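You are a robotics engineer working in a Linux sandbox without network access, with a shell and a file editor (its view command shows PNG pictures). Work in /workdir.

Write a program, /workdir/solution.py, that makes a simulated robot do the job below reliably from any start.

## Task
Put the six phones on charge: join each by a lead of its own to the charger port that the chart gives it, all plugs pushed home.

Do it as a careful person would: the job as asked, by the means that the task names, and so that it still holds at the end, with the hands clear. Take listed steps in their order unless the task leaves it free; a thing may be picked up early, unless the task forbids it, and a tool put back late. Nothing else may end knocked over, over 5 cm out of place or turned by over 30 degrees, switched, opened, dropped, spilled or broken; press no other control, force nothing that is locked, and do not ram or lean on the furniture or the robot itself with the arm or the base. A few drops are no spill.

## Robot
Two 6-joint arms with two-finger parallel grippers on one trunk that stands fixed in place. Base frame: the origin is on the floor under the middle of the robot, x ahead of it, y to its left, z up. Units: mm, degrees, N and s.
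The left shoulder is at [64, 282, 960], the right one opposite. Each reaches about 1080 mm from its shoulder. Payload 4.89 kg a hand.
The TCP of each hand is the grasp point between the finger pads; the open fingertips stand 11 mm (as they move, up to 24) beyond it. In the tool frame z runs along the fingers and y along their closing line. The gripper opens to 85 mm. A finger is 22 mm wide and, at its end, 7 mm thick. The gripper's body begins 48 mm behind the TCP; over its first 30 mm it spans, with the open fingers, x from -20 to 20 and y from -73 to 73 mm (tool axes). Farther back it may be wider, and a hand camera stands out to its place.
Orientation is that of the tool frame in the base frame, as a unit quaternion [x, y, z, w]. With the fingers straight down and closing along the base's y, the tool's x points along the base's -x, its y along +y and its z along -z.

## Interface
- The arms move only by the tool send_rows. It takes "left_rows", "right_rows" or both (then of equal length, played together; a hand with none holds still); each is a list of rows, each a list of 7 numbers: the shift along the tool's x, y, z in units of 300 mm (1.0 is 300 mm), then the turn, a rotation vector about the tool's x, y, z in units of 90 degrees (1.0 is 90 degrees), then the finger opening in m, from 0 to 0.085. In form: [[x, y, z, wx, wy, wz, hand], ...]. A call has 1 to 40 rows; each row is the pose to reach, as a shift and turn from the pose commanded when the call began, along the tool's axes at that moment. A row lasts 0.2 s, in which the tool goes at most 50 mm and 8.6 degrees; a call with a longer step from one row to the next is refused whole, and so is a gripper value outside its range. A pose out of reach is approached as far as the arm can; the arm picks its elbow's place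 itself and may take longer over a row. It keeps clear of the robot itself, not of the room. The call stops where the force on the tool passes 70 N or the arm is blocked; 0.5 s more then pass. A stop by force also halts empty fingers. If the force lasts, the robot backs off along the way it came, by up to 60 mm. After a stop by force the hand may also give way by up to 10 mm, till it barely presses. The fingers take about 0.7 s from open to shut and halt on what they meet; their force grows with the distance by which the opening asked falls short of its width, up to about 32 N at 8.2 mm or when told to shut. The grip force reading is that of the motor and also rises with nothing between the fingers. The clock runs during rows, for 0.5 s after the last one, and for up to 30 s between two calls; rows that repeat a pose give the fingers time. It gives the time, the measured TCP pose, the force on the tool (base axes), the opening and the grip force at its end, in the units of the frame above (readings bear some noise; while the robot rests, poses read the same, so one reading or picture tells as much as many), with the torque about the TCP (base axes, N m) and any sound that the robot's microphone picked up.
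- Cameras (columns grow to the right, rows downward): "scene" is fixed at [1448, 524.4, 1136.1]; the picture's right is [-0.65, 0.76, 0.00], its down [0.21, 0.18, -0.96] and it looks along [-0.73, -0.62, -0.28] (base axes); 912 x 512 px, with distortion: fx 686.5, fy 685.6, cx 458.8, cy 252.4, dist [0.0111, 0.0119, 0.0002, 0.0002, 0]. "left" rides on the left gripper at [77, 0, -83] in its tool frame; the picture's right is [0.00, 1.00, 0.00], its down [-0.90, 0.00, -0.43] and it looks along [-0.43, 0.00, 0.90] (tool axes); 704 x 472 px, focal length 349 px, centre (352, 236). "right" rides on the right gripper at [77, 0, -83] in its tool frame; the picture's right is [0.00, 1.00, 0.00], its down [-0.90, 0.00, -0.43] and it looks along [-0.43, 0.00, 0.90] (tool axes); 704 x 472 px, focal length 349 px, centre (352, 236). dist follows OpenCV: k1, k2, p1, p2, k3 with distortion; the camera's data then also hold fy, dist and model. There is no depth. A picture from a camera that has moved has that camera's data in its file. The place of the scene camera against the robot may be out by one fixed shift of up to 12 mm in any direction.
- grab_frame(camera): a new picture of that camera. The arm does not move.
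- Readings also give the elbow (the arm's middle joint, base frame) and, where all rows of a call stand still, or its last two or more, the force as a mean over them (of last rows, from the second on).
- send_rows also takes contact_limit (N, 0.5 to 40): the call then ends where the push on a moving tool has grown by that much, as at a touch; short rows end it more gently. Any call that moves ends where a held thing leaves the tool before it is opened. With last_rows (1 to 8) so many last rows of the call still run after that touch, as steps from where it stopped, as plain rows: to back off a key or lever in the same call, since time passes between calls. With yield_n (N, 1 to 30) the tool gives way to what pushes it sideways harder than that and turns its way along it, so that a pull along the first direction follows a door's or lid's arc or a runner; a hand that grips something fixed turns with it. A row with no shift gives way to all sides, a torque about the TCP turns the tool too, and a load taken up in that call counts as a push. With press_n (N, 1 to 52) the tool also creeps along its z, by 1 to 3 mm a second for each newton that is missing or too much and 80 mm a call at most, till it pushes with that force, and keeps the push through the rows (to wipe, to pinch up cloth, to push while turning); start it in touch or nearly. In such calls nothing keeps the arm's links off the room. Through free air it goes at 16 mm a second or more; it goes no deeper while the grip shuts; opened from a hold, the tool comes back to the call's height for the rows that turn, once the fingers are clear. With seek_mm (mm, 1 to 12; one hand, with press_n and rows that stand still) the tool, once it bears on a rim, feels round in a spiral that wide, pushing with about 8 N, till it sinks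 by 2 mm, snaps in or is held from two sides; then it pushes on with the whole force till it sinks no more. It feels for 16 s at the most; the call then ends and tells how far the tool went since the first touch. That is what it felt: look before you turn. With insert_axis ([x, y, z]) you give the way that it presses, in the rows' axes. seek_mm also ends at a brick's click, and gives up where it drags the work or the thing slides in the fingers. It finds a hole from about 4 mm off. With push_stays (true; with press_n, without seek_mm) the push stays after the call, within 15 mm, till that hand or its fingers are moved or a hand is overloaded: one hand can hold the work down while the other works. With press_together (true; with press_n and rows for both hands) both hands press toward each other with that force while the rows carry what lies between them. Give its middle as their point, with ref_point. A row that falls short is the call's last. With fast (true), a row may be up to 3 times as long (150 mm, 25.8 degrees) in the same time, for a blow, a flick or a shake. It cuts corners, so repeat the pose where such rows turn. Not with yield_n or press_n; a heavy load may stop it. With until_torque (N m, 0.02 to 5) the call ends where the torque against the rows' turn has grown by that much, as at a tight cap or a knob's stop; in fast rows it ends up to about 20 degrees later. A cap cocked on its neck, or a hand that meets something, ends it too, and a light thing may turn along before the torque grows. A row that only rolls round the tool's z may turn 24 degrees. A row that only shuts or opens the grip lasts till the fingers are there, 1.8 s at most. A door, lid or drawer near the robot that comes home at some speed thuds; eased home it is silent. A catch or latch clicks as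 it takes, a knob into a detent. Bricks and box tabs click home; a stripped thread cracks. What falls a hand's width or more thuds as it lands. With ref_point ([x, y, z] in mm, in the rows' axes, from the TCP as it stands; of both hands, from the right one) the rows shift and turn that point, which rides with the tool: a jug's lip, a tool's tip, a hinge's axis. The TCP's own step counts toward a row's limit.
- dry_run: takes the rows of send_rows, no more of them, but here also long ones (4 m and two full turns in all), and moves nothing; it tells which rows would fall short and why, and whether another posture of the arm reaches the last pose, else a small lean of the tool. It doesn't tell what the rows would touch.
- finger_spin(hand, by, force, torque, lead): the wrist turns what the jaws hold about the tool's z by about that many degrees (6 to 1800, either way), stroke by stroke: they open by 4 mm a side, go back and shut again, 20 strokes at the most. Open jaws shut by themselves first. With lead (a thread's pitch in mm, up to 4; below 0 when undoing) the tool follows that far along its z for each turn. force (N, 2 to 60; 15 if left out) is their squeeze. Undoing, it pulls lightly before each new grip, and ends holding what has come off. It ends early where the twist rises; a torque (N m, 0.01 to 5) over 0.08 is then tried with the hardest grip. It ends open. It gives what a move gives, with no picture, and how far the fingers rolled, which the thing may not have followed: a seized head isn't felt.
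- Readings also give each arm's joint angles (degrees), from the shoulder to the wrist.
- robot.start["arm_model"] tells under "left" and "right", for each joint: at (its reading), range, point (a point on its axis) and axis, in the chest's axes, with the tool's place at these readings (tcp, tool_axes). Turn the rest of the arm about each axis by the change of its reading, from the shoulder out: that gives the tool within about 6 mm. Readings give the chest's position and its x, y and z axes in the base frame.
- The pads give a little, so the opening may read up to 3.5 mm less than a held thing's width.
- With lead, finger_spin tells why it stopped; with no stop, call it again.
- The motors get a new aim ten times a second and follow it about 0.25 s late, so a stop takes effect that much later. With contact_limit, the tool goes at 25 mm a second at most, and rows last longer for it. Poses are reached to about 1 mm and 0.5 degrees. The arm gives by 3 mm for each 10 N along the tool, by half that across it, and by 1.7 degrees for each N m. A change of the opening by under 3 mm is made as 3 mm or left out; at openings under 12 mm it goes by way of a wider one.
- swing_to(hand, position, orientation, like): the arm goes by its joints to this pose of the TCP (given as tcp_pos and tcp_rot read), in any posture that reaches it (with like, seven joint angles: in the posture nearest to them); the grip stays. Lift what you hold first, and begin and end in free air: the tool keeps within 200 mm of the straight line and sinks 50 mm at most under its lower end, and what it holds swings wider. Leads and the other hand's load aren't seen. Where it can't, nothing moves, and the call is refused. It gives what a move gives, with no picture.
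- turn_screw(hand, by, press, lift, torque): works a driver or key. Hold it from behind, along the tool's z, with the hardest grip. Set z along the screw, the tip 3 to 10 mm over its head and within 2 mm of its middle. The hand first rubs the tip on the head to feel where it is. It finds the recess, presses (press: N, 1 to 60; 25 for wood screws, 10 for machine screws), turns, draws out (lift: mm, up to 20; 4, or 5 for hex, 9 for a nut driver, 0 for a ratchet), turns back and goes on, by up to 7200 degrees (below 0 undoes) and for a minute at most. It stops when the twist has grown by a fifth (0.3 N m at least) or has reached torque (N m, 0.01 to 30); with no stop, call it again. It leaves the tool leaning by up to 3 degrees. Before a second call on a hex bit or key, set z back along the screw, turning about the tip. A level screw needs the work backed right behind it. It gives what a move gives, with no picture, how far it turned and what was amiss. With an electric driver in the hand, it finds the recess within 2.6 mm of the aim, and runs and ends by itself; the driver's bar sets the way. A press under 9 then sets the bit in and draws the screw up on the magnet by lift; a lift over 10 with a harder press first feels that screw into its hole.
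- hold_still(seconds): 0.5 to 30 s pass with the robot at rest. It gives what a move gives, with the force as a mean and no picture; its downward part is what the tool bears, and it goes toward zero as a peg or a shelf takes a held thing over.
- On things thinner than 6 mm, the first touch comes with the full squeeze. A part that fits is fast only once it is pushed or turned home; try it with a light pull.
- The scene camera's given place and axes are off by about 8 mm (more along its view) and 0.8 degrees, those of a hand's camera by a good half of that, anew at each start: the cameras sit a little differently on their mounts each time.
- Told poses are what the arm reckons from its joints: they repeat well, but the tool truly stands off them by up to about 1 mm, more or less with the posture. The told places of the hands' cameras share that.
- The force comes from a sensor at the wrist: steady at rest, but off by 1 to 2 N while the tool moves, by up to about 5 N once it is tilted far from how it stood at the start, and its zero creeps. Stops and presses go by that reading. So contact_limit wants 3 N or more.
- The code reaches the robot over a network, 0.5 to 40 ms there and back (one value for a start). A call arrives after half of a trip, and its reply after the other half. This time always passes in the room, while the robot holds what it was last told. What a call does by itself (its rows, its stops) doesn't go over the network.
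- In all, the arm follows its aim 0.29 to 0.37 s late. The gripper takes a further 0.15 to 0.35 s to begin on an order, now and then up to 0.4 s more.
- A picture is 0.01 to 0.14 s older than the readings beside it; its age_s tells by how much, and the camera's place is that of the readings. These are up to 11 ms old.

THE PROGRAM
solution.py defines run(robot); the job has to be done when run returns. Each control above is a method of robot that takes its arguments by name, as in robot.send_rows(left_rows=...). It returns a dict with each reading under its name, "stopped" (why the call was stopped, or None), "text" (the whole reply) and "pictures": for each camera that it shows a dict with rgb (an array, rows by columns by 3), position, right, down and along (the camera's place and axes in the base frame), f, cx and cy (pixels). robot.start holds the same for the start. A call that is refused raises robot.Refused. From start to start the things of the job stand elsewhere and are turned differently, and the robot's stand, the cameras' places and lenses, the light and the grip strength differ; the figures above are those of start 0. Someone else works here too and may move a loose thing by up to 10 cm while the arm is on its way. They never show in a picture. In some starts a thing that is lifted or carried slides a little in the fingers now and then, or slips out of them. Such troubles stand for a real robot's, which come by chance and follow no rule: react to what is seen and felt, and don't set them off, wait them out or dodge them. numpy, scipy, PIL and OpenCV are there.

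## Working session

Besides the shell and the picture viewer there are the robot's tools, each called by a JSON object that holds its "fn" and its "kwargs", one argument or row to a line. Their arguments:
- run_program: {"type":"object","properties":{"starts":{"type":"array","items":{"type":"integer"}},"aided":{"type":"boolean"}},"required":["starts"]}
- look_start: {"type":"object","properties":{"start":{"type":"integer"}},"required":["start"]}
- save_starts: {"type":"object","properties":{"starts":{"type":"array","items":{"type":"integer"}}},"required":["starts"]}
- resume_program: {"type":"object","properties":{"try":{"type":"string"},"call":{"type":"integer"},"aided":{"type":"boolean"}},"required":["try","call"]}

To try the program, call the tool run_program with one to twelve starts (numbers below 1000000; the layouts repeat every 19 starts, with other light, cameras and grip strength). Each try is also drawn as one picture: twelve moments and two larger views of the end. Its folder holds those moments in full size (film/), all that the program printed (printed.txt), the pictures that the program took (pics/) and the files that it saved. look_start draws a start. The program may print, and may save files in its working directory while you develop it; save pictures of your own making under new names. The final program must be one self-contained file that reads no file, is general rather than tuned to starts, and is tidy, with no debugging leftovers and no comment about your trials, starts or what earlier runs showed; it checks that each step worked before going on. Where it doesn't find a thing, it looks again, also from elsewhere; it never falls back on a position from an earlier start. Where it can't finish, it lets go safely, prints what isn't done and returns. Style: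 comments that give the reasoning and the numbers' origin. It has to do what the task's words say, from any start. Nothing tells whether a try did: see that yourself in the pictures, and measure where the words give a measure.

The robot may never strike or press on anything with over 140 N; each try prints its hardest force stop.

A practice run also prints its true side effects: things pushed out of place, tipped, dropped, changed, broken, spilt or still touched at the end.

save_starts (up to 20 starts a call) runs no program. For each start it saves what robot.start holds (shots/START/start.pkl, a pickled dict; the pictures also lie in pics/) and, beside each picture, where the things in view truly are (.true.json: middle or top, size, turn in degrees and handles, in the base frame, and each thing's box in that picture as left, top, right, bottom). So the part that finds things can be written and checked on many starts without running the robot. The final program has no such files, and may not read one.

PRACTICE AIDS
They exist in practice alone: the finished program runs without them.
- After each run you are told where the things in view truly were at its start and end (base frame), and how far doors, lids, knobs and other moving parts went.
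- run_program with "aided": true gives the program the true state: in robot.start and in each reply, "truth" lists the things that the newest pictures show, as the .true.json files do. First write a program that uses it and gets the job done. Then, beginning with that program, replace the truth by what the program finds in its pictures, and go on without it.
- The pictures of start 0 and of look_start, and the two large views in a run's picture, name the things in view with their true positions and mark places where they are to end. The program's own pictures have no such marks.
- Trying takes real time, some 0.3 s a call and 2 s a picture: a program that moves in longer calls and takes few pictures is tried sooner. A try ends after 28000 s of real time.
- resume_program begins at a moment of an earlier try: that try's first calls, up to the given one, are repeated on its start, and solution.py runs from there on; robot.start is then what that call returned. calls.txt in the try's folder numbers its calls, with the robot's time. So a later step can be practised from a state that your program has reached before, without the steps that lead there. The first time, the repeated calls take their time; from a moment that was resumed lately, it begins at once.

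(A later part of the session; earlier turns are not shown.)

```bash
cd /workdir && cat src/40_plugs.py
```

```text
# ---------------------------------------------------------------------------------- the leads

class Kind:
    """The shape of a plug, measured in close pictures; the widths agree with the grip's reading."""

    def __init__(self, name, width, height, length, tip_width, tip_length):
        self.name, self.width, self.height, self.length = name, width, height, length
        self.tip_width, self.tip_length = tip_width, tip_length


WIDE, SMALL = Kind('wide', 16.0, 8.0, 24.0, 12.0, 9.0), Kind('small', 12.0, 7.0, 22.0, 8.3, 6.5)
SLEEVE_LENGTH, SLEEVE_WIDTH, CABLE_WIDTH, CABLE_LENGTH = 10.0, 5.5, 3.6, 355.0


class Plug:
    """Where a plug lies.  `front` is the middle of its body's front face, where the metal tip
    begins; `heading` points from there back to its cable, and that end is raised by `tilt`."""

    def __init__(self, kind, front, heading, white, score, tilt=0.0):
        self.kind, self.front, self.heading, self.tilt = kind, front, heading % 360, tilt
        self.white, self.score = white, score
        self.measured = False  # whether its height and tilt are known for sure
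        self.axis = np.cos(np.radians(tilt)) * direction(heading) + np.sin(np.radians(tilt)) * UP

    def at(self, back):
        return self.front + back * self.axis

    @property
    def middle(self):
        return self.at(self.kind.length / 2)

    @property
    def cable_end(self):
        return self.at(self.kind.length + SLEEVE_LENGTH)

    def spine(self):
        """Points along its axis from the tip to the sleeve's end, and its half width at each."""
        kind = self.kind
        backs = np.arange(-kind.tip_length, kind.length + SLEEVE_LENGTH + 1, 3.0)
        widths = np.select([backs < 0, backs < kind.length + 1], [kind.tip_width, kind.width],
                           SLEEVE_WIDTH)
        return self.at(backs[:, None]), widths / 2

    def moved(self, shift, turn=0.0, tilt=0.0, kind=None):
        """The same plug shifted, turned about its middle and given this tilt."""
        plug = Plug(kind or self.kind, self.front, self.heading + turn, self.white, self.score, tilt)
        plug.front = self.middle + shift - plug.kind.length / 2 * plug.axis
        return plug
    def __repr__(self): return '%s%s(%.0f,%.0f,%.0f q%.2f%s)' % (self.kind.name[0], 'bw'[int(self.white)], *self.middle[:2], self.heading, self.score, ' z%.1f t%.1f' % (self.middle[2], self.tilt) if self.tilt or abs(self.middle[2] - 744) > 2 else '')  #D


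@functools.lru_cache(2000)
def outline(kind, step, slant=(0.0, 0.0)):
    """A filter that answers 1 to this plug's outline, and the row of its body's front face.

    Rows run from the tip back along the cable.  The first layer weighs what has the plug's own
    colour, the second what has the other.  Seen from aside, a plug shows its flanks too and looks
    wider and longer by its height times `slant` (less a little for its rounded edges).
    """
    fine = 0.25
    across, back = np.meshgrid(np.arange(-16, 16 + fine, fine), np.arange(-16, 46 + fine, fine))
    wider, longer = 0.4 * kind.height * np.array(slant)
    shape = ((abs(across) < kind.width / 2 + wider) & (back > -longer)
             & (back < kind.length + longer))
    shape |= ((abs(across) < kind.tip_width / 2 + wider / 2) & (back > -kind.tip_length - longer / 2)
              & (back < 1))
    shape |= (abs(across) < SLEEVE_WIDTH / 2) & (back > 1) & (back < kind.length + SLEEVE_LENGTH)
    shape |= (abs(across) < CABLE_WIDTH / 2) & (back > 1)
    inward = cv2.distanceTransform(shape.astype(np.uint8), cv2.DIST_L2, 3) * fine
    outward = cv2.distanceTransform((~shape).astype(np.uint8), cv2.DIST_L2, 3) * fine
    # The outline tells most, so the body's core counts for less; the cable soon bends away.
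    fade = np.clip((kind.length + 19 - back) / 9, 0, 1)
    inside = shape * np.where(inward < 2.5, 1.0, 0.5) * fade
    outside = (~shape & (outward < 3.0)) * fade
    own = inside / inside.sum() - outside / outside.sum()
    # The other colour may lie over the plug or beside it, and the metal tip may show either.
    other = own * np.where(shape, np.where(back < 0, 1.0, 0.6), 0.3)
    every = int(round(step / fine))
    weights = cv2.blur(np.dstack([own, other]).astype(np.float32), (every | 1, every | 1))
    return weights[::every, ::every] * every ** 2, int(round(16 / step))


def distinct(plugs):
    """The surest of these sightings, without those that overlap a surer one."""
    kept = []
    for plug in sorted(plugs, key=lambda plug: -plug.score):
        spine = np.array([plug.at(back) for back in (0, 11, 22)])
        if plug.score > 0.35 and all(np.linalg.norm(spine - other.at(back), axis=1).min() > 9
                                     for other in kept for back in (-4, 4, 12, 20, 28)):
            kept.append(plug)
    return kept


class Tabletop:
    """What one picture shows of the table in front of the station, as maps at 0.5 mm a cell."""

    STEP = 0.5

    def __init__(self, view, station):
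        self.view, self.eye, self.station = view, view.pos, station
        self.height = station.table + 4.0  # half way up a plug
        self.origin = station.at(-330, -30, 4.0)
        places = grid(self.origin, station.across, station.ahead, np.arange(0, 720, self.STEP),
                      np.arange(0, 350, self.STEP))
        rgb = view.sample(places)
        self.seen = ((view.sample(places, view.clear_of_open_fingers()) > 250)
                     & ~station.hides(view.pos, places[::4, ::4]).repeat(4, 0).repeat(4, 1))
        # White, black and metal all lack the wood's yellow, so the share of it that is missing
        # in a cell tells how much of the cell is covered, however blurred the picture is.
        yellow = rgb[..., 0] - rgb[..., 2] * station.cast
        bright = rgb.mean(2) + 1
        tint = tints(rgb[::4, ::4])
        wood = wood_tint(tint[self.seen[::4, ::4]])
        bare = (np.hypot(*np.moveaxis(tint[..., 1:] - wood[1:], -1, 0)) < 0.12) & self.seen[::4, ::4]
        bare = cv2.erode(bare.astype(np.uint8), np.ones((3, 3), np.uint8)).astype(np.float32)

        def of_bare_wood(values):
            """The values as the wood close by has them, in whatever shade lies there."""
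            blurred = [cv2.GaussianBlur(layer, (0, 0), 3) + 0.01 * cv2.GaussianBlur(layer, (0, 0), 15)
                       for layer in (values[::4, ::4] * bare, bare)]
            usual = np.median(values[::4, ::4][bare > 0]) if bare.any() else 1.0
            return cv2.resize((blurred[0] + 1e-5 * usual) / (blurred[1] + 1e-5), values.shape[::-1])

        self.cover = np.clip(1.25 * (0.9 - yellow / np.maximum(of_bare_wood(yellow), 3)), 0, 1)
        self.cover[~self.seen] = 0.4
        # In log brightness, black plugs lie 0.55 or more under the wood's and white ones above it.
        whiteness = np.clip((np.log(bright / of_bare_wood(bright)) + 0.35) / 0.45, 0, 1)
        whiteness[~self.seen] = 0.5
        self.colours = self.cover[..., None] * np.dstack([1 - whiteness, whiteness])
        # The table's top is the hull of the wood; the dark floor beyond it is no plug.
        self.on_table = np.zeros(self.seen.shape, np.uint8)
        solid = cv2.findNonZero(cv2.erode(bare, np.ones((3, 3), np.uint8)).astype(np.uint8))
        if solid is not None:
            cv2.fillConvexPoly(self.on_table, cv2.convexHull(solid) * 4, 1)
            self.on_table = cv2.dilate(self.on_table, np.ones((17, 17), np.uint8))

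    def cells(self, points):
        offset = np.asarray(points) - self.origin
        return np.stack([offset @ self.station.across, offset @ self.station.ahead], -1) / self.STEP

    def read(self, layer, points):
        """A map's values at a grid of places."""
        return cv2.remap(layer.astype(np.float32, copy=False), self.cells(points).astype(np.float32),
                         None, cv2.INTER_LINEAR, borderMode=cv2.BORDER_REPLICATE)

    def as_seen(self, points):
        """Where things that are not on the table appear in the maps."""
        sight = points - self.eye
        return self.eye + sight * (self.height - self.eye[2]) / sight[..., 2:]

    def without(self, plugs):
        """The map of colours without these plugs; a cable of the other colour on them stays."""
        layers = [self.colours[..., white] * self.seen for white in (0, 1)]
        for plug in plugs:
            side = direction(plug.heading - 90)
            for point, girth in zip(*plug.spine()):
                corners = [point + across * (girth + 1.5) * side + along * 3 * plug.axis + up * girth / 2 * UP
                           for across, along, up in itertools.product((-1, 1), repeat=3)]
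                cells = cv2.convexHull(self.cells(self.as_seen(np.array(corners))).round().astype(np.int32))
                metal = (point - plug.front) @ plug.axis < 0
                for layer in layers if metal else [layers[int(plug.white)]]:
                    cv2.fillConvexPoly(layer, cells, 0)
        return np.dstack(layers)

    def fit(self, rough, turns):
        """The best fit within 7 mm and these turns of a roughly known plug, at its height."""
        kind, sight, fits = rough.kind, rough.middle - self.eye, []
        weights, front_row = outline(kind, self.STEP, tuple(
            round(abs(sight @ direction(rough.heading + turn) / sight[2]), 1) for turn in (-90, 0)))
        weights = weights[..., ::-1].copy() if rough.white else weights
        columns = (np.arange(weights.shape[1] + 28) - weights.shape[1] // 2 - 14) * self.STEP
        rows = (np.arange(weights.shape[0] + 28) - front_row - 14) * self.STEP
        for turn in turns:
            trial = rough.moved(0, turn, rough.tilt)
            places = grid(trial.front, direction(trial.heading - 90), trial.axis, columns, rows)
            scores = cv2.matchTemplate(self.read(self.colours, self.as_seen(places)), weights,
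                                       cv2.TM_CCORR)
            _, score, _, (column, row) = cv2.minMaxLoc(scores)
            fits.append((score, *places[row + front_row, column + weights.shape[1] // 2], turn))
        # The mean over the fits that are nearly as good as the best is finer than their steps.
        fits = np.array(fits)
        score = fits[:, 0].max()
        *front, turn = np.average(fits[:, 1:], 0, np.maximum(fits[:, 0] - score + 0.015, 0))
        plug = Plug(kind, np.array(front), rough.heading + turn, rough.white, score, rough.tilt)
        body = grid(plug.front, direction(plug.heading - 90), plug.axis, np.arange(-5, 6), np.arange(kind.length))
        black, white = self.read(self.colours, self.as_seen(body)).mean((0, 1))
        plug.score -= 0.3 * ((white > black) != plug.white)
        return plug

    def plug_near(self, rough, kinds):
        rough = max((self.fit(rough.moved(0, 0, rough.tilt, kind), range(-12, 13, 6))
                     for kind in kinds), key=lambda plug: plug.score)
        return self.fit(rough, range(-5, 6))

    def plugs(self):
        """All that looks like a loose plug, the surest first."""
        colours = cv2.resize(self.colours, None, fx=0.5, fy=0.5, interpolation=cv2.INTER_AREA)
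        weights, front_row = outline(Kind('either', 14.5, 7.5, 23.0, 10.0, 8.0), 1.0)
        middle = np.array([weights.shape[1] // 2, front_row + 11.5])
        headings, answers = np.arange(0, 360, 15), []
        for heading in headings:
            turn = cv2.getRotationMatrix2D(middle, float(self.station.heading - heading), 1.0)
            turn[:, 2] += 36 - middle
            answers.append(cv2.filter2D(colours, -1, cv2.warpAffine(weights[..., 0], turn, (73, 73))))
        found = []
        for white in (0, 1):
            mixed = [answer[..., white] + 0.4 * answer[..., 1 - white] for answer in answers]
            best, which = np.max(mixed, 0), np.argmax(mixed, 0)
            best[~(self.seen & (self.on_table > 0))[::2, ::2]] = 0
            peaks = np.argwhere((best == cv2.dilate(best, np.ones((9, 9), np.uint8))) & (best > 0.25))
            for row, column in sorted(peaks, key=lambda peak: -best[tuple(peak)])[:20]:
                middle = self.origin + column * self.station.across + row * self.station.ahead
                if all(np.linalg.norm(middle - plug.middle) > 11 or plug.score < 0.6 for plug in found):
                    rough = Plug(WIDE, middle, headings[which[row, column]], bool(white), 0.0)
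                    rough.front = middle - WIDE.length / 2 * rough.axis
                    found += [self.plug_near(rough.moved(0, flip), (WIDE, SMALL)) for flip in (0, 180)]
        return distinct(found)

    def links(self, start, heading, white, plugs):
        """For each plug, how well a cable of this colour is seen to run to it from `start`.

        Many paths are grown at once, 4 mm a step, and those are kept that stay on such a cable
        and bend least.  The answer is near 1 for an unbroken cable and 0 where no path arrives.
        """
        cable = cv2.GaussianBlur(0.4 * self.cover + 0.6 * self.colours[..., int(white)], (0, 0), 1.2)
        cable[~self.seen | (self.on_table == 0)] = 0.55  # a cable may or may not be there
        turns = np.array([0, -5, 5, -11, 11, -19, 19, -28, 28])  # at most a radius of 8 mm
        ends = np.array([plug.cable_end for plug in plugs]).reshape(-1, 3)
        arrivals = np.array([plug.heading + 180 for plug in plugs])
        places = start + np.array([-2, 0, 2])[:, None] * direction(heading - 90)
        headings, bends, costs = np.full(3, float(heading)), np.zeros(3), np.zeros(3)
        best = np.zeros(len(plugs))
        for count in range(1, int(1.25 * CABLE_LENGTH / 4)):
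            costs = (costs[:, None] + (turns / 45) ** 2 + ((turns - bends[:, None]) / 30) ** 2).ravel()
            bends, headings = np.tile(turns, len(bends)), (headings[:, None] + turns).ravel()
            angles = np.radians(headings)
            places = places.repeat(len(turns), 0) + 4 * np.column_stack(
                [np.cos(angles), np.sin(angles), 0 * angles])
            costs += 1 - self.read(cable, places[None])[0]
            order = np.argsort(costs)
            states = np.column_stack([places[order, :2] / 2, headings[order] / 10]).round()
            kept = order[np.sort(np.unique(states @ [1e6, 1e3, 1], return_index=True)[1])[:600]]
            places, headings, bends, costs = places[kept], headings[kept], bends[kept], costs[kept]
            if count > 0.8 * CABLE_LENGTH / 4:
                there = ((np.linalg.norm(places[:, None, :2] - ends[:, :2], axis=2) < 5)
                         & (abs(wrapped(headings[:, None] - arrivals)) < 35))
                best = np.maximum(best, (there * (1 - costs[:, None] / count)).max(0))
        return best


class Overlay(Tabletop):
    """What pictures from several sides have in common, as if seen from far above.

    Cables and plugs in the air appear at another place in each picture, and so drop out, while a
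    plug that lies on the table under them stays whole.
    """

    def __init__(self, tops):
        vars(self).update(vars(tops[0]))
        seen = np.array([top.seen for top in tops])
        self.eye, self.seen = self.origin + 1e6 * UP, seen.any(0)
        self.cover = np.where(seen == self.seen, [top.cover for top in tops], 1).min(0)
        # The colour is that which most of the pictures show there.
        colours = sum(top.colours * top.seen[..., None] for top in tops) + np.float32(1e-6)
        self.colours = colours * (self.cover / colours.sum(2))[..., None]
        self.on_table = np.max([top.on_table for top in tops], 0)


def in_space(rough, top, slanted):
    """A plug's true height and tilt, from its fits to a picture from above and one from aside.

    To each eye, the plug's axis lies in one plane with its fit; the two planes cross in it.
    """
    plug, other = (tabletop.plug_near(rough, [rough.kind]) for tabletop in (top, slanted))
    eye, other_eye = top.eye, slanted.eye
    normal, other_normal = np.cross(plug.front - eye, plug.axis), np.cross(other.front - other_eye, other.axis)
    axis = np.cross(normal, other_normal)
    axis *= np.sign(axis @ plug.axis) / np.linalg.norm(axis)
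    sight = plug.front - eye
    front = eye + sight * ((other_eye - eye) @ other_normal) / (sight @ other_normal)
    score = (plug.score + other.score) / 2
    return Plug(plug.kind, front, np.degrees(np.arctan2(axis[1], axis[0])), rough.white, score,
                np.clip(np.degrees(np.arcsin(axis[2])), -50, 50))


def locate(rough, eye, top, slanted):
    """Measure a plug that was seen from `eye` in two close pictures.

    It may hang on a cable, and so be anywhere along that line of sight; low is likelier.
    """
    table, found = top.station.table, []
    for height in range(4, 60, 9):
        along = (eye - rough.middle) * (table + height - rough.middle[2]) / (eye - rough.middle)[2]
        found.append(in_space(rough.moved(along), top, slanted))
        if found[-1].score > 0.62 and abs(found[-1].middle[2] - table - height) < 7:
            break
    plug = in_space(max(found, key=lambda plug: plug.score - abs(plug.middle[2] - table) / 500), top, slanted)
    # Against plugs known to lie flat, the method reads 2 degrees of tilt too little and 1.5 mm of
    # height too much, and scatters by as much again.  Within that, a plug lies flat on the table.
    tilt = plug.tilt + 2 if abs(plug.tilt + 2) > 4 else 0.0
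    resting = plug.kind.height / 2 + plug.kind.length / 2 * np.sin(np.radians(abs(tilt)))
    free = plug.middle[2] - table - resting
    return plug.moved(-(free if free < 5 else 1.5) * UP, 0, tilt)


def as_seated(plug, views):
    """How a plug that is to sit in a hole really stands; its score is the sharpness of its flanks.

    Averaged along the plug, the flanks of body and sleeve are sharpest at the true turn, whatever
    lies behind them.  A tilt shows as a turn to those views that see the plug from aside.
    """
    kind = plug.kind
    columns, shifts = np.arange(-14, 14.1, 0.25), np.arange(-2.5, 2.6, 0.25)
    parts = ((kind.width, kind.height, np.arange(2, kind.length - 1)),
             (SLEEVE_WIDTH - 0.5, 0, kind.length + np.arange(2, SLEEVE_LENGTH - 1)))
    maps = [np.ascontiguousarray(tints(view.rgb)[..., :2]) for view in views]
    trials = []
    for turn, tilt in itertools.product(range(-12, 13), range(-12, 13, 3)):
        trial = Plug(kind, plug.front, plug.heading + turn, plug.white, 0.0, tilt)
        across = direction(trial.heading - 90)
        for view, tint in zip(views, maps):
            sight, sharpness = trial.middle - view.pos, 0
            for width, height, rows in parts:
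                flank = width / 2 + 0.4 * height * abs(sight @ across / sight[2])
                profile = view.sample(grid(trial.front, across, trial.axis, columns, rows), tint).mean(0)
                edges = np.linalg.norm(profile[6:] - profile[:-6], axis=1)
                left, right = (np.interp(shifts + side * flank, columns[3:-3], edges) for side in (-1, 1))
                sharpness += np.sqrt(left * right) / len(parts)
            trial.score += sharpness.max() / len(views)
        trials.append(trial)
    # Where the views cannot tell, the plug is taken to be level.
    return max(trials, key=lambda trial: trial.score * (1 - abs(trial.tilt) / 300))
```

```bash
cd /workdir && sed -n 1,330p src/60_skills.py
```

```text
# --------------------------------------------------------------------------- handling a plug

CARRY_HEIGHT = 92.0  # of the fingertips: over the phones and the cables that hang from them
UPRIGHT_REACH = 927.0  # from the shoulder, of an upright hand at the table
GIVE = 0.42  # mm that the hand gives for each N along a plug, as read after pushes
PLAIN = 900  # the oddness up to which a grasp is better than sliding the plug first
EASY = 350  # that up to which a place is worth sliding it to
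LANDINGS = range(-44, 36, 4)  # how far behind a grasp the open fingers may come down
FOLLOWS = 0.92  # the share of a fingertip's way that a plug pressed under it goes along

# The gripper as boxes: half width, half depth less half the opening, and the span along the tool.
HULL = np.array([(11, 6, 5, 24.8), (11, 9, -13, 5), (14, 30, -48, -13), (20, 55, -78, -48),
                 (40, 35, -150, -78), (55, 45, -300, -150)])
FINGER_FRONT = np.array([-FINGER_WIDTH / 2, 0, FINGER_LENGTH])  # between the tips' front corners


class End:
    """One end of a lead, followed from picture to picture and into its hole."""

    def __init__(self, plug, eye):
        self.plug, self.eye = plug, eye  # as last seen, and from where
        self.kind, self.white = plug.kind, plug.white
        self.twin = None
        self.hole = self.goal = None  # the hole that it sits in, and the one that it is meant for
        self.failures = self.shifts = 0
        self.setbacks = 0  # failures since it was last in the fingers or set free
        self.fumbles = 0  # grasps that failed where it lies now
        self.hint = None  # a doubtful sighting, with its eye, that the next close look is to try
        self.doubts = 0  # how often it was put in afresh because it looked askew
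        self.searched = []  # where it was sought in vain since it was last in the fingers


class Hold:
    """An end in the fingers.  `front` is the middle of its body's front face in the tool's axes;
    the plug is level when the hand has this pitch and roll, unless the hold is only `rough`."""

    def __init__(self, end, front, pitch, roll=0.0, rough=False):
        self.end, self.kind = end, end.kind
        self.front, self.pitch, self.roll, self.rough = front, pitch, roll, rough


class Grasp:
    """A way to take a plug by its flanks: with this turn, pitch and roll against the plug."""

    def __init__(self, plug, turn, pitch, roll, table, pitches):
        self.turn, self.pitch, self.roll = turn, pitch, roll
        kind, skew, heading = plug.kind, np.radians(abs(turn)), plug.heading + turn
        # Only a plug that lay flat, taken nearly square with a pitch that suits its hole, can go
        # straight there.  Any other is levelled first, and has to stand out of the fingers for it.
        self.rough = bool(plug.tilt or plug.middle[2] > table + 5 or pitch not in pitches or roll > 2)
        depth = kind.height / 2 - (1.2 if self.rough else 0.4)
        self.opening = kind.width * np.cos(skew) + 30 * np.sin(skew) + 8
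        self.axes = hand_frame(heading, pitch + plug.tilt, roll)
        # The fingers stay 3 mm short of the plug's front, and more where they will lean over it.
        lead = 3 + 18 * np.tan(np.radians(np.clip(pitch, 0, 15))) - kind.length / 2
        depth -= FINGER_WIDTH * np.sin(np.radians(max(-pitch, 0)))
        corner = plug.middle + hand_frame(heading, plug.tilt) @ [lead, 0, depth]
        lowest = min((self.axes @ [x * FINGER_WIDTH, y * (self.opening / 2 + FINGER_THICK), 0])[2]
                     for x in (0, 1) for y in (-1, 1))
        # Rolled, the lower finger is set right on the table, as it rises while the grip shuts.
        corner[2] = max(corner[2], table + 0.4 - 0.12 * roll - lowest)
        self.pos = corner - self.axes @ FINGER_FRONT
        self.over = self.pos + (kind.height + 1.5) * UP  # where the shut fingers just clear the plug
        # When rolled, the upper finger must still meet 3.4 mm of the flank, whose edges are round.
        raised = ((self.opening - 8 + kind.width) / 2 + FINGER_THICK) * np.sin(np.radians(roll))
        self.bites = raised < kind.height - 3.4


def plug_axis(pitch):
    """The way from a held plug's tip to its cable, in the tool's axes."""
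    return hand_frame(0, pitch).T @ direction(0)


def touches(pos, axes, opening, end):
    """Whether the gripper at this pose would touch that end.  A sideways push of only 3 N levers
    a plug out of its seat, so one in a hole is given 3 mm more room."""
    points, girths = end.plug.spine()
    x, y, z = ((points - pos) @ axes).T[..., None]
    width, depth, back, front = HULL.T
    room = 3.0 if end.hole else 0.0
    girths = girths[:, None] + room
    return ((abs(x) < width + 1 + room) & (abs(y) < depth + opening / 2 + girths)
            & (z > back) & (z < front + girths)).any()


def overlap(plug, other):
    """Whether two plugs overlap as seen from above."""
    (points, girths), (other_points, other_girths) = plug.spine(), other.spine()
    apart = np.linalg.norm(points[:, None, :2] - other_points[:, :2], axis=2)
    return (apart < girths[:, None] + other_girths).any()


class Handler(Surveyor):
    """The things that the hand can do with one plug."""

    def __init__(self, robot):
        super().__init__(robot)
        self.ends = []
        self.hold = None
        self.bias = 0.0  # by how much the holes were felt to lie across from their seen places
        self.dice = np.random.default_rng(0)

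    def whim(self, end):
        """A random cost that grows with an end's failures, so that no try repeats the last one."""
        return min(end.failures, 4) * self.dice.random()

    def across(self, point):
        return self.station.local(point)[0]

    def reaches(self, pos, axes):
        """Whether the arm gets to this pose.  Leaning far, it would bring the housing of its
        wrist, which stands out by 70 mm, down on the phones."""
        forearm = self.hand.forearm(pos, axes)
        return (forearm is not None and self.chart.clears(*forearm)
                and not self.station.holds(forearm[1], 70))

    def fits(self, pos, axes, opening, ends=()):
        """Whether the arm reaches this pose, clear of the chart, the furniture and these ends."""
        if not self.reaches(pos, axes):
            return False
        hull = pos + np.array([[x * width, y * (depth + opening / 2), z]
                               for width, depth, back, front in HULL for x in (-1, 1)
                               for y in (-1, 0, 1) for z in np.linspace(back, front, 4)]) @ axes.T
        return not (self.station.holds(hull, 0.5).any()
                    or any(touches(pos, axes, opening, end) for end in ends))

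    def seated(self):
        return [end for end in self.ends if end.hole]

    def loose(self):
        return [end for end in self.ends if not end.hole]

    def rise(self, **options):
        """Lift the hand to the carrying height, back along its fingers as far as they lean away
        from the robot; tell whether it got there."""
        hand, across = self.hand, self.station.across
        lift = self.station.table + CARRY_HEIGHT + FINGER_LENGTH - hand.pos[2]
        lean = max(hand.axes[:, 2] @ across, 0) / max(-hand.axes[2, 2], 0.6)
        return lift <= 0 or hand.travel(leg(hand.pos + min(lift, 10) * UP, step=5),
                                        leg(hand.pos + lift * (UP - lean * across), step=30), **options)

    def above(self, pos, axes):
        """The leg to the carrying height over a pose."""
        over = np.append(pos[:2], self.station.table + CARRY_HEIGHT + FINGER_LENGTH)
        return leg(over, self.hand.leaned(over, axes), step=35, dwell=1)

    def look_at(self, end):
        """Measure a loose plug from 200 mm, from above and from 125 mm to its side, with the open
        fingers over all cables.  Return both pictures."""
        station, (rough, eye) = self.station, end.hint or (end.plug, end.eye)
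        off_square = wrapped(2 * (rough.heading - station.heading)) / 2
        heading = station.heading + np.clip(off_square - np.clip(off_square, -30, 30), -30, 60)
        tops = []
        for aside in (125, 0):
            for roll in range(0, 50, 4):
                axes = hand_frame(heading, 0, roll)
                pos = rough.middle + aside * direction(heading + 90) - (112 + 1.5 * roll) * axes[:, 2]
                if self.hand.forearm(pos, axes) is not None:
                    break
            tops.append(Tabletop(self.look_from(pos, heading, 0, roll), station))
        plug, best = locate(rough, eye, tops[1], tops[0]), tops[1]
        log('close', plug)  #D
        # A plug in the open scores 0.7, one among cables 0.55, and cables alone up to 0.45.
        if plug.score < 0.62:
            overlay = Overlay(tops)
            sink = rough.middle[2] - station.table - end.kind.height / 2
            lying = overlay.plug_near(rough.moved(-sink * UP), [end.kind])
            log('  lying', lying)  #D
            if lying.score > plug.score + 0.04:
                plug, best = lying, overlay
        for t in self.truth:  #D
            if 'plug' in t['name'] and np.linalg.norm(t['centre'] - plug.middle) < 15: log('   truth', t['name'], t['centre'] - plug.at((plug.kind.length - plug.kind.tip_length) / 2), (t['yaw'] - 90) % 360, 'tilt', 90 - t['tilt'])  #D
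        end.hint = None
        other = best.plug_near(plug, [WIDE if plug.kind is SMALL else SMALL])
        log('  other %.2f' % other.score) if other.score > plug.score - 0.1 else 0  #D
        if plug.score < max(0.48, other.score - 0.07):
            end.searched.append(rough.middle)
            raise Trouble('the %s plug is not where it was seen' % end.kind.name)
        plug.measured = best is tops[1] and plug.score > 0.6
        end.plug, end.eye = plug, tops[1].eye
        return tops

    def plan_grasp(self, plug, pitches, others, limit, shove=False):
        """The plainest grasp that the arm can make among these other ends, or None.

        `pitches` are those that suit its hole, and `limit` is the greatest oddness allowed.  The
        pads square a plug that lies up to 20 degrees off their line.  Pitched backward, they only
        catch its rear corners.  With `shove` the fingers may push a loose plug out of their way.
        """
        def oddness(choice):
            _, pitch, roll = choice
            return (np.square(choice) @ [1, 0.5, 4] + 200 * (pitch not in pitches) + 100 * (roll > 6)
                    + PLAIN * (pitch < -5))

        if any(other.hole and overlap(plug, other.plug) for other in others):
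            return None
        choices = itertools.product(range(-20, 21, 5), range(-25, 31, 5), range(0, 13, 2))
        for choice in sorted(choices, key=oddness):
            if oddness(choice) > limit:
                break
            grasp = Grasp(plug, *choice, self.station.table, pitches)
            if grasp.bites and any(self.lands(grasp, back * direction(plug.heading), others)
                                   for back in (LANDINGS if shove else [0])):
                return grasp
        return None

    def lands(self, grasp, offset, others):
        """Whether the open fingers can come down so far from a grasp, clear of the other ends,
        and slide from there to the grasp without meeting one that sits in a hole."""
        seated = [other for other in others if other.hole]
        return (self.fits(grasp.pos + offset, grasp.axes, grasp.opening, others)
                and all(self.fits(grasp.pos + share * offset, grasp.axes, grasp.opening, seated)
                        for share in ((0, 0.5) if offset.any() else ())))

    def way_in(self, end, over, axes, tops, grasp=None):
        """Where the fingers had best come down: by how much beside a plug, and how much behind it,
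        and about how many cables they will meet even so.

        From the side, the shut fingers push away a cable that hangs along and above the plug.  From
        behind or before it, the open fingers of a `grasp` push away one that lies across it.  But
        they must not land on a cable, nor sweep a low one over the plug, which would take it along.
        A place is taken to be filled if all the pictures show the same colour there.
        """
        station, plug = self.station, end.plug
        sideways, backward = direction(plug.heading - 90), direction(plug.heading)
        across, along = np.meshgrid(np.arange(-40, 41), np.arange(-58, 49))
        heights = np.arange(-plug.kind.height, 80, 2)
        places = np.array([grid(over + axes @ [0, 0, FINGER_LENGTH] + height * UP, sideways, backward,
                                across[0], along[:, 0]) for height in heights])
        filled = np.min([top.read(top.without(other.plug for other in self.loose()),
                                  top.as_seen(np.concatenate(places))) for top in tops], 0)
        filled = filled.max(2).reshape(places.shape[:3])
        # Cables sink toward the table on their way from the phones, so the rest is likely a mirage.
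        beside, ahead, height = np.moveaxis(station.local(places), -1, 0)
        filled *= np.where(height < np.maximum(SOCKET_HEIGHT - 0.4 * ahead, 18), 1, 0.3)
        high, low = filled[heights > -2].max(0), filled[heights < 10].max(0)
        level = filled[abs(heights - 4) < 6].max(0)
        # Close to the phones their cables do not show against the charger; yet caught on its edge
        # there, a cable would lever its plug out.
        for other in self.seated():
            high += ((other.kind is SMALL) & (ahead[0] < 45)
                     & (abs(beside[0] - self.across(other.hole.place)) < 8))

        def crossed(layer, footprint):
            """About 1 if a cable runs through the footprint."""
            return min(layer[footprint].sum() / (20 * CABLE_WIDTH), 1.2)

        def risk(choice):
            aside, back = choice
            row = abs(along - back) < FINGER_WIDTH / 2 + 2
            risk = (crossed(high, row & (abs(across - aside) < 9)) + abs(aside) / 150 + abs(back) / 100
                    + 0.7 * crossed(level, row & (abs(across - aside / 2) < abs(aside) / 2 + 9))
                    + 0.2 * self.whim(end))
            if grasp:
                risk += crossed(low, row & (abs(abs(across) - grasp.opening / 2 - FINGER_THICK / 2) < 4))
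            return risk

        def possible(aside, back):
            others = [other for other in self.ends if other is not end]
            return (self.fits(over + aside * sideways + back * backward, axes, 0, self.seated())
                    and (not grasp or self.lands(grasp, back * backward, others)))

        choices = sorted(itertools.product(range(-30, 31, 6), LANDINGS if grasp else [0]), key=risk)
        aside, back = next((choice for choice in choices if possible(*choice)), (0, 0))
        log('  way', aside, back, '%.2f of %.2f' % (risk((aside, back)), risk((0, 0))))  #D
        return aside * sideways, back * backward, risk((aside, back))

    def hemmed(self, plug, tops):
        """Whether a cable runs along a plug's flank.  The fingers would pinch it too, and fling its
        lead about.  One that is high above the plug shows there in only one of the pictures."""
        slanted, top = tops
        foot = np.append(plug.front[:2], self.station.table + CABLE_WIDTH / 2)
        places = [grid(foot, direction(plug.heading + turn), direction(plug.heading),
                       plug.kind.width / 2 + np.arange(2, 5.1, 0.5), np.arange(2, plug.kind.length + 1))
                  for turn in (-90, 90)]
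        others = top.without([plug]).sum(2)
        return any(np.minimum(top.read(others, top.as_seen(flank)),
                              slanted.read(slanted.cover, slanted.as_seen(flank))).max(1).mean() > 0.65
                   for flank in places)

    def come_over(self, end, over, axes, aside):
        """Bring the shut fingers down by so much `aside` of a plug, and then to just above it."""
        hand, entry = self.hand, over + aside
        high = entry - 85 * axes[:, 2] / -axes[2, 2]
        hand.move(leg(high, hand.leaned(high, axes), 0, dwell=2), leg(entry - 35 * axes[:, 2], axes, step=30))
        # The force reading wanders while the hand moves, so one stop may be a false one.
        if not hand.travel(leg(entry, step=5, dwell=1), leg(over, step=5, dwell=1), contact_limit=5):
            hand.travel(leg(np.append(hand.pos[:2], over[2]), step=3), leg(over, step=3, dwell=1), contact_limit=5)
        if np.linalg.norm(hand.pos - over) > 4:
            raise Trouble('the way to the %s plug is barred' % end.kind.name)

    def take(self, end, grasp, aside, back):
        """Pick up a loose plug, with the fingers coming down so far `aside` and `back` from it."""
        hand, kind, plug = self.hand, end.kind, end.plug
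        log('take', plug, grasp.turn, grasp.pitch, grasp.roll)  #D
        self.come_over(end, grasp.over + back, grasp.axes, aside)
        hand.grip(grasp.opening)
        if not hand.travel(leg(grasp.pos + back, step=2), contact_limit=4):
            # They stand on something; if that is a cable, they can pass over it and still bite.
            if hand.pos[2] - grasp.pos[2] > CABLE_WIDTH + 1:
                raise Trouble('something lies beside the %s plug' % kind.name)
            hand.travel(leg(hand.pos + (0.4 - 0.1 * grasp.roll) * UP))
        if back.any() and not hand.travel(leg(np.append(grasp.pos[:2], hand.aim[2]), step=4),
                                          leg(dwell=1), contact_limit=5):
            raise Trouble('a cable holds the fingers off the %s plug' % kind.name)
        hand.grip(0)
        if hand.gap > kind.width + 2.2 and hand.pos[2] < grasp.pos[2] + 2:
            # A cable is caught along with the plug: take the plug above it.
            hand.grip(grasp.opening)
            hand.travel(leg(np.append(grasp.pos[:2], grasp.pos[2] + CABLE_WIDTH - grasp.rough)))
            hand.grip(0)
        if not -1.5 < hand.gap - kind.width < 2.2:
            if not plug.measured:
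                end.searched.append(plug.middle)
            raise Trouble('the fingers closed to %.1f mm on the %s plug' % (hand.gap, kind.name))
        # The pads turn the plug about its middle until it lies square between them.
        front = hand.axes.T @ (plug.middle - hand.pos) * [1, 0, 1] - kind.length / 2 * plug_axis(grasp.pitch)
        log('hold', front, hand.gap)  #D
        self.hold = Hold(end, front, grasp.pitch, rough=grasp.rough or not plug.measured)
        end.fumbles, end.setbacks, end.searched = 0, 0, []
        if back @ plug.axis > 0:
            # The cable that was pushed forward lies on the tip, which is drawn out from under it.
            hand.travel(leg(hand.pos + back + 5 * plug.axis + 2 * UP, step=5), contact_limit=6)
        # A stop at the very start comes from a cable under a fingertip, not from one over the plug.
        low = hand.pos[2] + 8
        if not (self.rise(contact_limit=6) or hand.pos[2] < low and self.rise(contact_limit=6)):
            raise Trouble('the %s plug is caught under something, or has slipped' % kind.name)
        self.check_hold()
```

```bash
cd /workdir && sed -n 331,650p src/60_skills.py
```

```text
    def check_hold(self):
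        """The grip's width tells whether the plug is still there, and has not rolled in it."""
        kind, gap = self.hold.kind, self.hand.gap
        if self.hold.roll:
            # The pads give by 0.2 mm; another 0.4 mm are lost when the plug rolls by 14 degrees.
            sound = -0.6 < gap - np.hypot(kind.width, kind.height) < 2
        else:
            sound = abs(gap - kind.width) < 2
        if not sound:
            raise Trouble('the fingers are %.1f mm apart with the %s plug' % (gap, kind.name))

    def held_front(self):
        return self.hand.pos + self.hand.axes @ self.hold.front

    def put_down(self, laid):
        """Lay the held plug on the table like this one."""
        hand, hold = self.hand, self.hold
        log('put down', laid)  #D
        axes = hand_frame(laid.heading, hold.pitch, hold.roll)
        pos = laid.front - axes @ hold.front
        self.rise()
        hand.turn_toward(axes)
        hand.travel(self.above(pos, axes), leg(pos + 20 * UP, hand.leaned(pos + 20 * UP, axes), step=25, dwell=1))
        hand.travel(leg(pos - UP, step=3), contact_limit=4)
        hold.end.plug = laid
        self.let_go()

    def let_go(self):
        if not self.hand.opening:
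            self.hand.grip(self.hand.gap + 9)
        self.hold = None
        self.rise()

    def slide(self, end, shift, turn, tops, nearer=0):
        """Press a fingertip on a plug and draw it along over the table by this shift and turn.

        This needs no room beside the plug, and the hand may lean as far as the reach asks for.
        A plug at the very limit of that is first drawn a short way, and pressed so much `nearer`.
        """
        hand, plug, kind, way = self.hand, end.plug, end.kind, shift / FOLLOWS
        # The finger begins on the plug's trailing side, as it creeps forward over it.
        sideways = direction(plug.heading - 90)
        early = np.clip((shift - way) @ sideways / 2, 2 - kind.width / 2, kind.width / 2 - 2)
        early += np.copysign(nearer, shift @ sideways)
        sink = (plug.middle[2] - self.station.table - kind.height / 2) * UP

        def stroke(back, skew, roll):
            """Poses along the way, with the hand growing as upright as the reach allows."""
            spot = plug.at(kind.length / 2 + back) + early * sideways + kind.height / 2 * UP

            def pose(share, last_roll):
                axes = hand_frame(plug.heading + skew + share * turn, 0, roll + share * (last_roll - roll))
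                edge = [0, -np.sign(roll) * FINGER_THICK, FINGER_LENGTH]
                return spot + share * way - axes @ edge, axes

            rolls = np.sign(roll) * np.arange(6, abs(roll), 3)
            last_roll = next((less for less in rolls if self.reaches(*pose(1, less - 2 * np.sign(roll)))), roll)
            return (pose(share, last_roll) for share in np.linspace(0, 1, 5))

        def oddness(choice):
            back, skew, roll = choice
            return (3 * abs(back) + abs(wrapped(2 * skew)) / 8 + abs(roll) + 8 * self.whim(end)
                    + abs(wrapped(plug.heading + skew - self.station.heading)) / 10)

        choices = (itertools.product((0, -7), range(-180, 180, 5), range(36, 49)) if nearer else
                   itertools.product((0, 8, 16), range(-180, 180, 15), range(-42, 49, 3)))
        choice = next((choice for choice in sorted(choices, key=oddness)
                       if all(self.fits(pos - sink, axes, 0, self.seated()) for pos, axes in stroke(*choice))), None)
        if not choice and nearer < kind.width / 2 - 3:
            return self.slide(end, shift * min(22 / np.linalg.norm(shift), 1), 0, tops, nearer + 1.5)
        if not choice:
            raise Trouble('the %s plug at %s is out of reach' % (kind.name, plug.middle.round()))
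        log('slide', plug, shift[:2], '%.0f' % turn, 'near', nearer, 'hand', *choice)  #D
        (first, axes), *others = stroke(*choice)
        over = first + (2 + 0.25 * abs(plug.tilt)) * UP
        self.come_over(end, over, axes, self.way_in(end, over, axes, tops)[0])
        hand.travel(leg(first - sink - 6 * UP, step=2), contact_limit=4)
        # 1.2 mm beyond the touch make some 4 N.  At over 10 mm a second the fingertip would skid.
        pressed = (hand.pos[2] - first[2] - 1.2) * UP
        log('  pressed', pressed[2])  #D
        hand.travel(leg(first + pressed, dwell=1),
                    *(leg(pos + pressed, axes, step=1.8) for pos, axes in others),
                    leg(dwell=1), leg(others[-1][0] + pressed + 5 * UP), contact_limit=9)
        end.plug = plug.moved(shift - sink, turn)
        self.rise(contact_limit=5)

    def pitches_for(self, hole):
        """With which pitches of the hand a plug from the table can be put into this hole."""
        station, good = self.station, []
        for pitch in (0, 5, 10, 15):
            seat = hole.place - hand_frame(station.heading, pitch) @ [-14 - 0.3 * pitch, 0, 21]
            if all(self.reaches(seat + ahead * station.ahead, hand_frame(station.heading, pitch, 1))
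                   for ahead in (0, hole.kind.tip_length + 5)):
                good.append(pitch)
        return good

    def press(self, force, way, stretch):
        """Push that way with this force during the leg; return whether a plug snapped in."""
        hand, snaps = self.hand, self.hand.snaps
        hand.travel(stretch, press_n=force, insert_axis=[float(x) for x in hand.aim_axes.T @ way])
        # The commanded pose now lies deeper than the hand, by what the arm gives.
        hand.aim = hand.pos - GIVE * (hand.force @ way) * way
        return hand.snaps > snaps

    def level(self, hole):
        """Press the held plug on the charger's top, with the hand pitched as this hole needs it.

        The plug turns between the pads until it lies flat, and the hand's height then tells how
        deep it sits in them.
        """
        hand, station, hold, kind = self.hand, self.station, self.hold, self.hold.kind
        cables = [self.across(end.hole.place) for end in self.seated() if end.kind is SMALL]
        choices = itertools.product(self.pitches_for(hole), range(-135, 136, 5))
        for pitch, across in sorted(choices, key=lambda choice: (
                8 * abs(choice[0] - hold.pitch / 2) + abs(choice[1] - self.across(hole.place)))):
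            axes = hand_frame(station.heading, pitch)
            # It turns about the middle of what the pads cover of it.
            pivot = kind.length / 2 + 5 * (hold.pitch < 0)
            front = hold.front + pivot * (plug_axis(hold.pitch) - plug_axis(pitch))
            flat = station.at(across, -kind.length - 7, CHARGER_TOP + kind.height / 2)
            pos = flat - axes @ front
            if (all(abs(across - cable) > 27 for cable in cables)
                    and self.reaches(pos + 25 * UP, axes) and self.reaches(pos, axes)):
                break
        else:
            return
        # Until it has turned, one end of the plug hangs lower.
        hover = pos + (16 + 0.4 * abs(pitch - hold.pitch)) * UP
        hand.move(self.above(pos, axes), leg(hover, axes, step=20, dwell=1))
        self.peek('before level')  #D
        # Against the full grip, 10 N turn it only half way; 30 N leave it within a degree.
        self.press(30, -UP, leg(dwell=12))
        deeper = flat[2] - (hand.pos + hand.axes @ front)[2]
        log('level', across, hold.pitch, pitch, '%.1f' % deeper)  #D
        hold.front, hold.pitch, hold.rough = front + hand.axes.T @ (deeper * UP), pitch, False
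        hand.travel(leg(pos + 8 * UP, step=5), self.above(pos, axes))
        self.check_hold()

    def depth_in(self, hole):
        return self.hold.kind.tip_length - (self.held_front() - hole.place) @ self.station.ahead

    def rock(self, hole):
        """Push a plug that has found the opening, and rock it; return whether it snapped in.

        The snap takes some 16 N, and a plug that is more than 3 degrees askew jams half way.  One
        from the table mostly has its nose too low, one from a socket too high.
        """
        hand, station = self.hand, self.station
        pos, axes, nose = hand.pos, hand.axes, 1 if self.hold.roll else -1
        for pitch, roll in ((0, 0), (4, 0), (0, 4), (0, -4), (8, 0), (-4, 0), (-8, 0), (0, 0)):
            turn = Rotation.from_rotvec(nose * pitch * axes[:, 1] + roll * station.ahead, degrees=True)
            to, to_axes = hole.place + turn.apply(pos - hole.place), turn.as_matrix() @ axes
            if self.reaches(to, to_axes):
                slack = hand.aim + hand.aim_axes @ self.hold.front - (to + to_axes @ self.hold.front)
                to = to + (slack @ station.ahead) * station.ahead
                snapped = self.press(22, -station.ahead, leg(to, to_axes, step=1.5, dwell=4))
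                log('  rock', pitch, roll, 'depth %.1f' % self.depth_in(hole), snapped)  #D
                if snapped:
                    return True
        return False

    def sidesteps(self, hole, end):
        """How far across from a hole the hand may come down with or for this end, the best first.

        Coming straight down, it cannot drive a cable before it.  But it passes beside one that
        hangs from a phone above, and then nudges it away: on the outside of that cable's bend, or
        if it is the end's own cable, on the inside, as it would get a twist otherwise.
        """
        for other in self.seated():
            apart = self.across(other.hole.place) - self.across(hole.place)
            if abs(apart) < 24 and other.hole.place[2] > hole.place[2] + 10:
                outside = self.across(other.hole.place) - self.across(other.twin.plug.middle)
                side = np.copysign(28, -outside if other is end.twin else outside)
                return [apart + side, apart - side, 0]
        return [0, 20, -20]

    def try_hole(self, hole, attempt):
        """Feel for the hole with the held plug and push it home; return whether it snapped in."""
        hand, station, hold = self.hand, self.station, self.hold
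        axes = hand_frame(station.heading, hold.pitch, hold.roll)
        seat = hole.place - axes @ hold.front
        before = seat + self.bias * station.across + (hold.kind.tip_length + 4) * station.ahead
        entry = sorted((before + offset * station.across + 3 * station.ahead
                        for offset in self.sidesteps(hole, hold.end)),
                       key=lambda place: not self.fits(place, axes, hole.kind.width + 4, self.seated()))[attempt]
        log('insert', hole.name, seat, self.bias, entry - before)  #D
        hand.move(self.above(entry, axes), leg(entry + 20 * UP, hand.leaned(entry, axes), step=20))
        clear = hand.travel(leg(entry, step=5, dwell=1), leg(before, axes, step=5, dwell=1), contact_limit=6)
        self.check_hold()
        self.peek()  #D

        def drawn_back():
            out = hand.pos + max((before - hand.pos) @ station.ahead, 0) * station.ahead
            return leg(out, step=6, dwell=1)

        def poke(offset):
            """After a miss, push lightly: the rim could shift the plug in the fingers."""
            if depths:
                hand.travel(drawn_back())
                self.check_hold()
                hand.move(leg(before + 1.6 * (offset[0] * station.across + offset[1] * UP), axes, dwell=1))
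            snapped = self.press(13 if depths else 22, -station.ahead, leg(dwell=9))
            depths[offset] = self.depth_in(hole)
            log('  try', *offset, 'depth %.1f' % depths[offset], snapped)  #D
            return snapped

        # An opening's funnel takes a plug from 1.1 mm off, so pokes 1.6 mm apart leave no gap.
        # The second is well beside the opening, and shows how deep one goes that misses it.
        depths, snapped = {}, False
        for offset in [(0, 0), (-3, 0), (1, 0), (-1, 0), (0, 1), (0, -1), (1, 1), (-1, 1), (1, -1), (-1, -1)] * clear:
            snapped, deepest = poke(offset), max(depths, key=depths.get)
            if not snapped and depths[deepest] > min(depths.values()) + 1.2:
                snapped = (deepest != offset and poke(deepest)) or self.rock(hole)
                break
            if snapped or depths[offset] < -5:
                break
        if snapped:
            self.bias += 0.5 * np.clip((hand.pos - seat) @ station.across - self.bias, -2, 2)
            hand.travel(leg(hand.pos, step=4, dwell=1))
            log('SEATED', hole.name, offset, 'off', hand.pos - seat, 'F', hand.force)  #D
        else:
            self.peek('failed')  #D
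            hand.travel(drawn_back(), leg(entry, axes, step=8))
            self.rise()
            if min(depths.values(), default=0) > 4:
                raise Trouble('the %s plug has slid back between the fingers' % hold.kind.name)
        return snapped

    def insert(self, hole):
        """Put the held plug into the hole, push it home and let it go."""
        hold = self.hold
        for attempt in range(3):
            if (attempt or hold.rough) and not hold.roll:
                self.level(hole)
            if self.try_hole(hole, attempt):
                front = hole.place + self.bias * self.station.across
                hole.end, hold.end.hole = hold.end, hole
                hold.end.plug = Plug(hold.kind, front, self.station.heading, hold.end.white, 1.0)
                return self.let_go()
        hole.misses += 1
        raise Trouble('the plug does not go into %s' % hole.name)

    def unseat(self, end):
        """Note that an end has left its hole.  Its cable would lay it some way before the charger."""
        front = self.station.at(self.across(end.hole.place), 55, end.kind.height / 2)
        end.plug = end.plug.moved(front - end.plug.front)
        end.hole.end = end.hole = None

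    def grip_seated(self, end):
        """Close the fingers on a plug that sits in a hole.

        A plug picked off the table lies square to the fingers, so the hand must be upright to put
        it in, and upright it does not reach the farthest holes.  A plug meant for one of those is
        taken with the hand leaning outward.  At 28 degrees the pads bear on two opposite edges of
        the body, straight across its diagonal, and so do not twist it.
        """
        hand, station, kind, front = self.hand, self.station, end.kind, end.plug.front
        pitches = self.pitches_for(end.hole) if self.pitches_for(end.goal) else []
        if pitches:
            pitch, roll = pitches[0], 0
            grasp = Grasp(end.plug, 0, pitch, roll, station.table, pitches)
            pos = grasp.pos
            aside = self.sidesteps(end.hole, end)[end.failures % 3] * station.across
            self.come_over(end, grasp.over + UP, grasp.axes, aside)
            hand.grip(grasp.opening)
        else:
            pitch, roll = 0, 28
            axes = hand_frame(station.heading, pitch, roll)
            # 8.5 mm behind the body's front, the lower finger clears the shelf.
            pos = front - axes @ [-19.5, 0, 14]
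            hand.move(leg(pos - 40 * axes[:, 2], axes, kind.width + 12, dwell=3))
        if not hand.travel(leg(pos, step=4, dwell=2), contact_limit=5):
            raise Trouble('the way to the plug in %s is barred' % end.hole.name)
        hand.grip(0)
        if hand.gap < kind.height - 2:
            self.unseat(end)
            raise Trouble('a %s plug has left its hole' % kind.name)
        if abs(hand.gap - kind.width) > 3.5:
            raise Trouble('the fingers closed to %.1f mm on the plug in %s' % (hand.gap, end.hole.name))
        self.hold = Hold(end, hand.axes.T @ (front - hand.pos) * [1, 0, 1], pitch, roll)

    def draw_out(self, end):
        """Take a plug out of its hole; return whether it sat fast, as a pop tells."""
        hand, pops = self.hand, len(self.hand.pops)
        self.grip_seated(end)
        self.unseat(end)
        hand.move(leg(hand.pos + 22 * self.station.ahead, step=3, dwell=1))
        self.hold.rough = len(hand.pops) == pops
        del hand.pops[pops:pops + 1]
        self.check_hold()
        self.rise(contact_limit=6)
        return not self.hold.rough

    def hang_out(self, spot):
        """Lift the held plug until its whole lead hangs free, and lower the other end on this spot.

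        That draws the other plug out of any tangle and undoes any twist, so that it comes to lie
        flat and on top.  It hangs 400 mm under the hand, and lands 55 mm ahead of it.
        """
        hand, station, hold = self.hand, self.station, self.hold
        axes = hand_frame(station.heading, hold.pitch, hold.roll)
        high = spot - 10 * station.across - 55 * station.ahead + 450 * UP
        lift = leg(high, hand.leaned(high, axes), step=10, dwell=6)
        # The force reading wanders while the hand moves, so one stop may be a false one.
        free = any(hand.travel(lift, contact_limit=4) for _ in range(2))
        log('hang', spot, hand.pos, free)  #D
        self.check_hold()
        twin = hold.end.twin
        if free:
            # The bend of its cable swings it round, away from the side that it is on in the lead.
            turn = station.heading + (70 if twin.kind is WIDE else -50) - twin.plug.heading
            twin.plug = twin.plug.moved(spot - twin.plug.middle, turn)
        low, low_axes = self.above(hand.pos, axes)[:2]
        hand.move(leg(low, low_axes, step=14, dwell=2))
```

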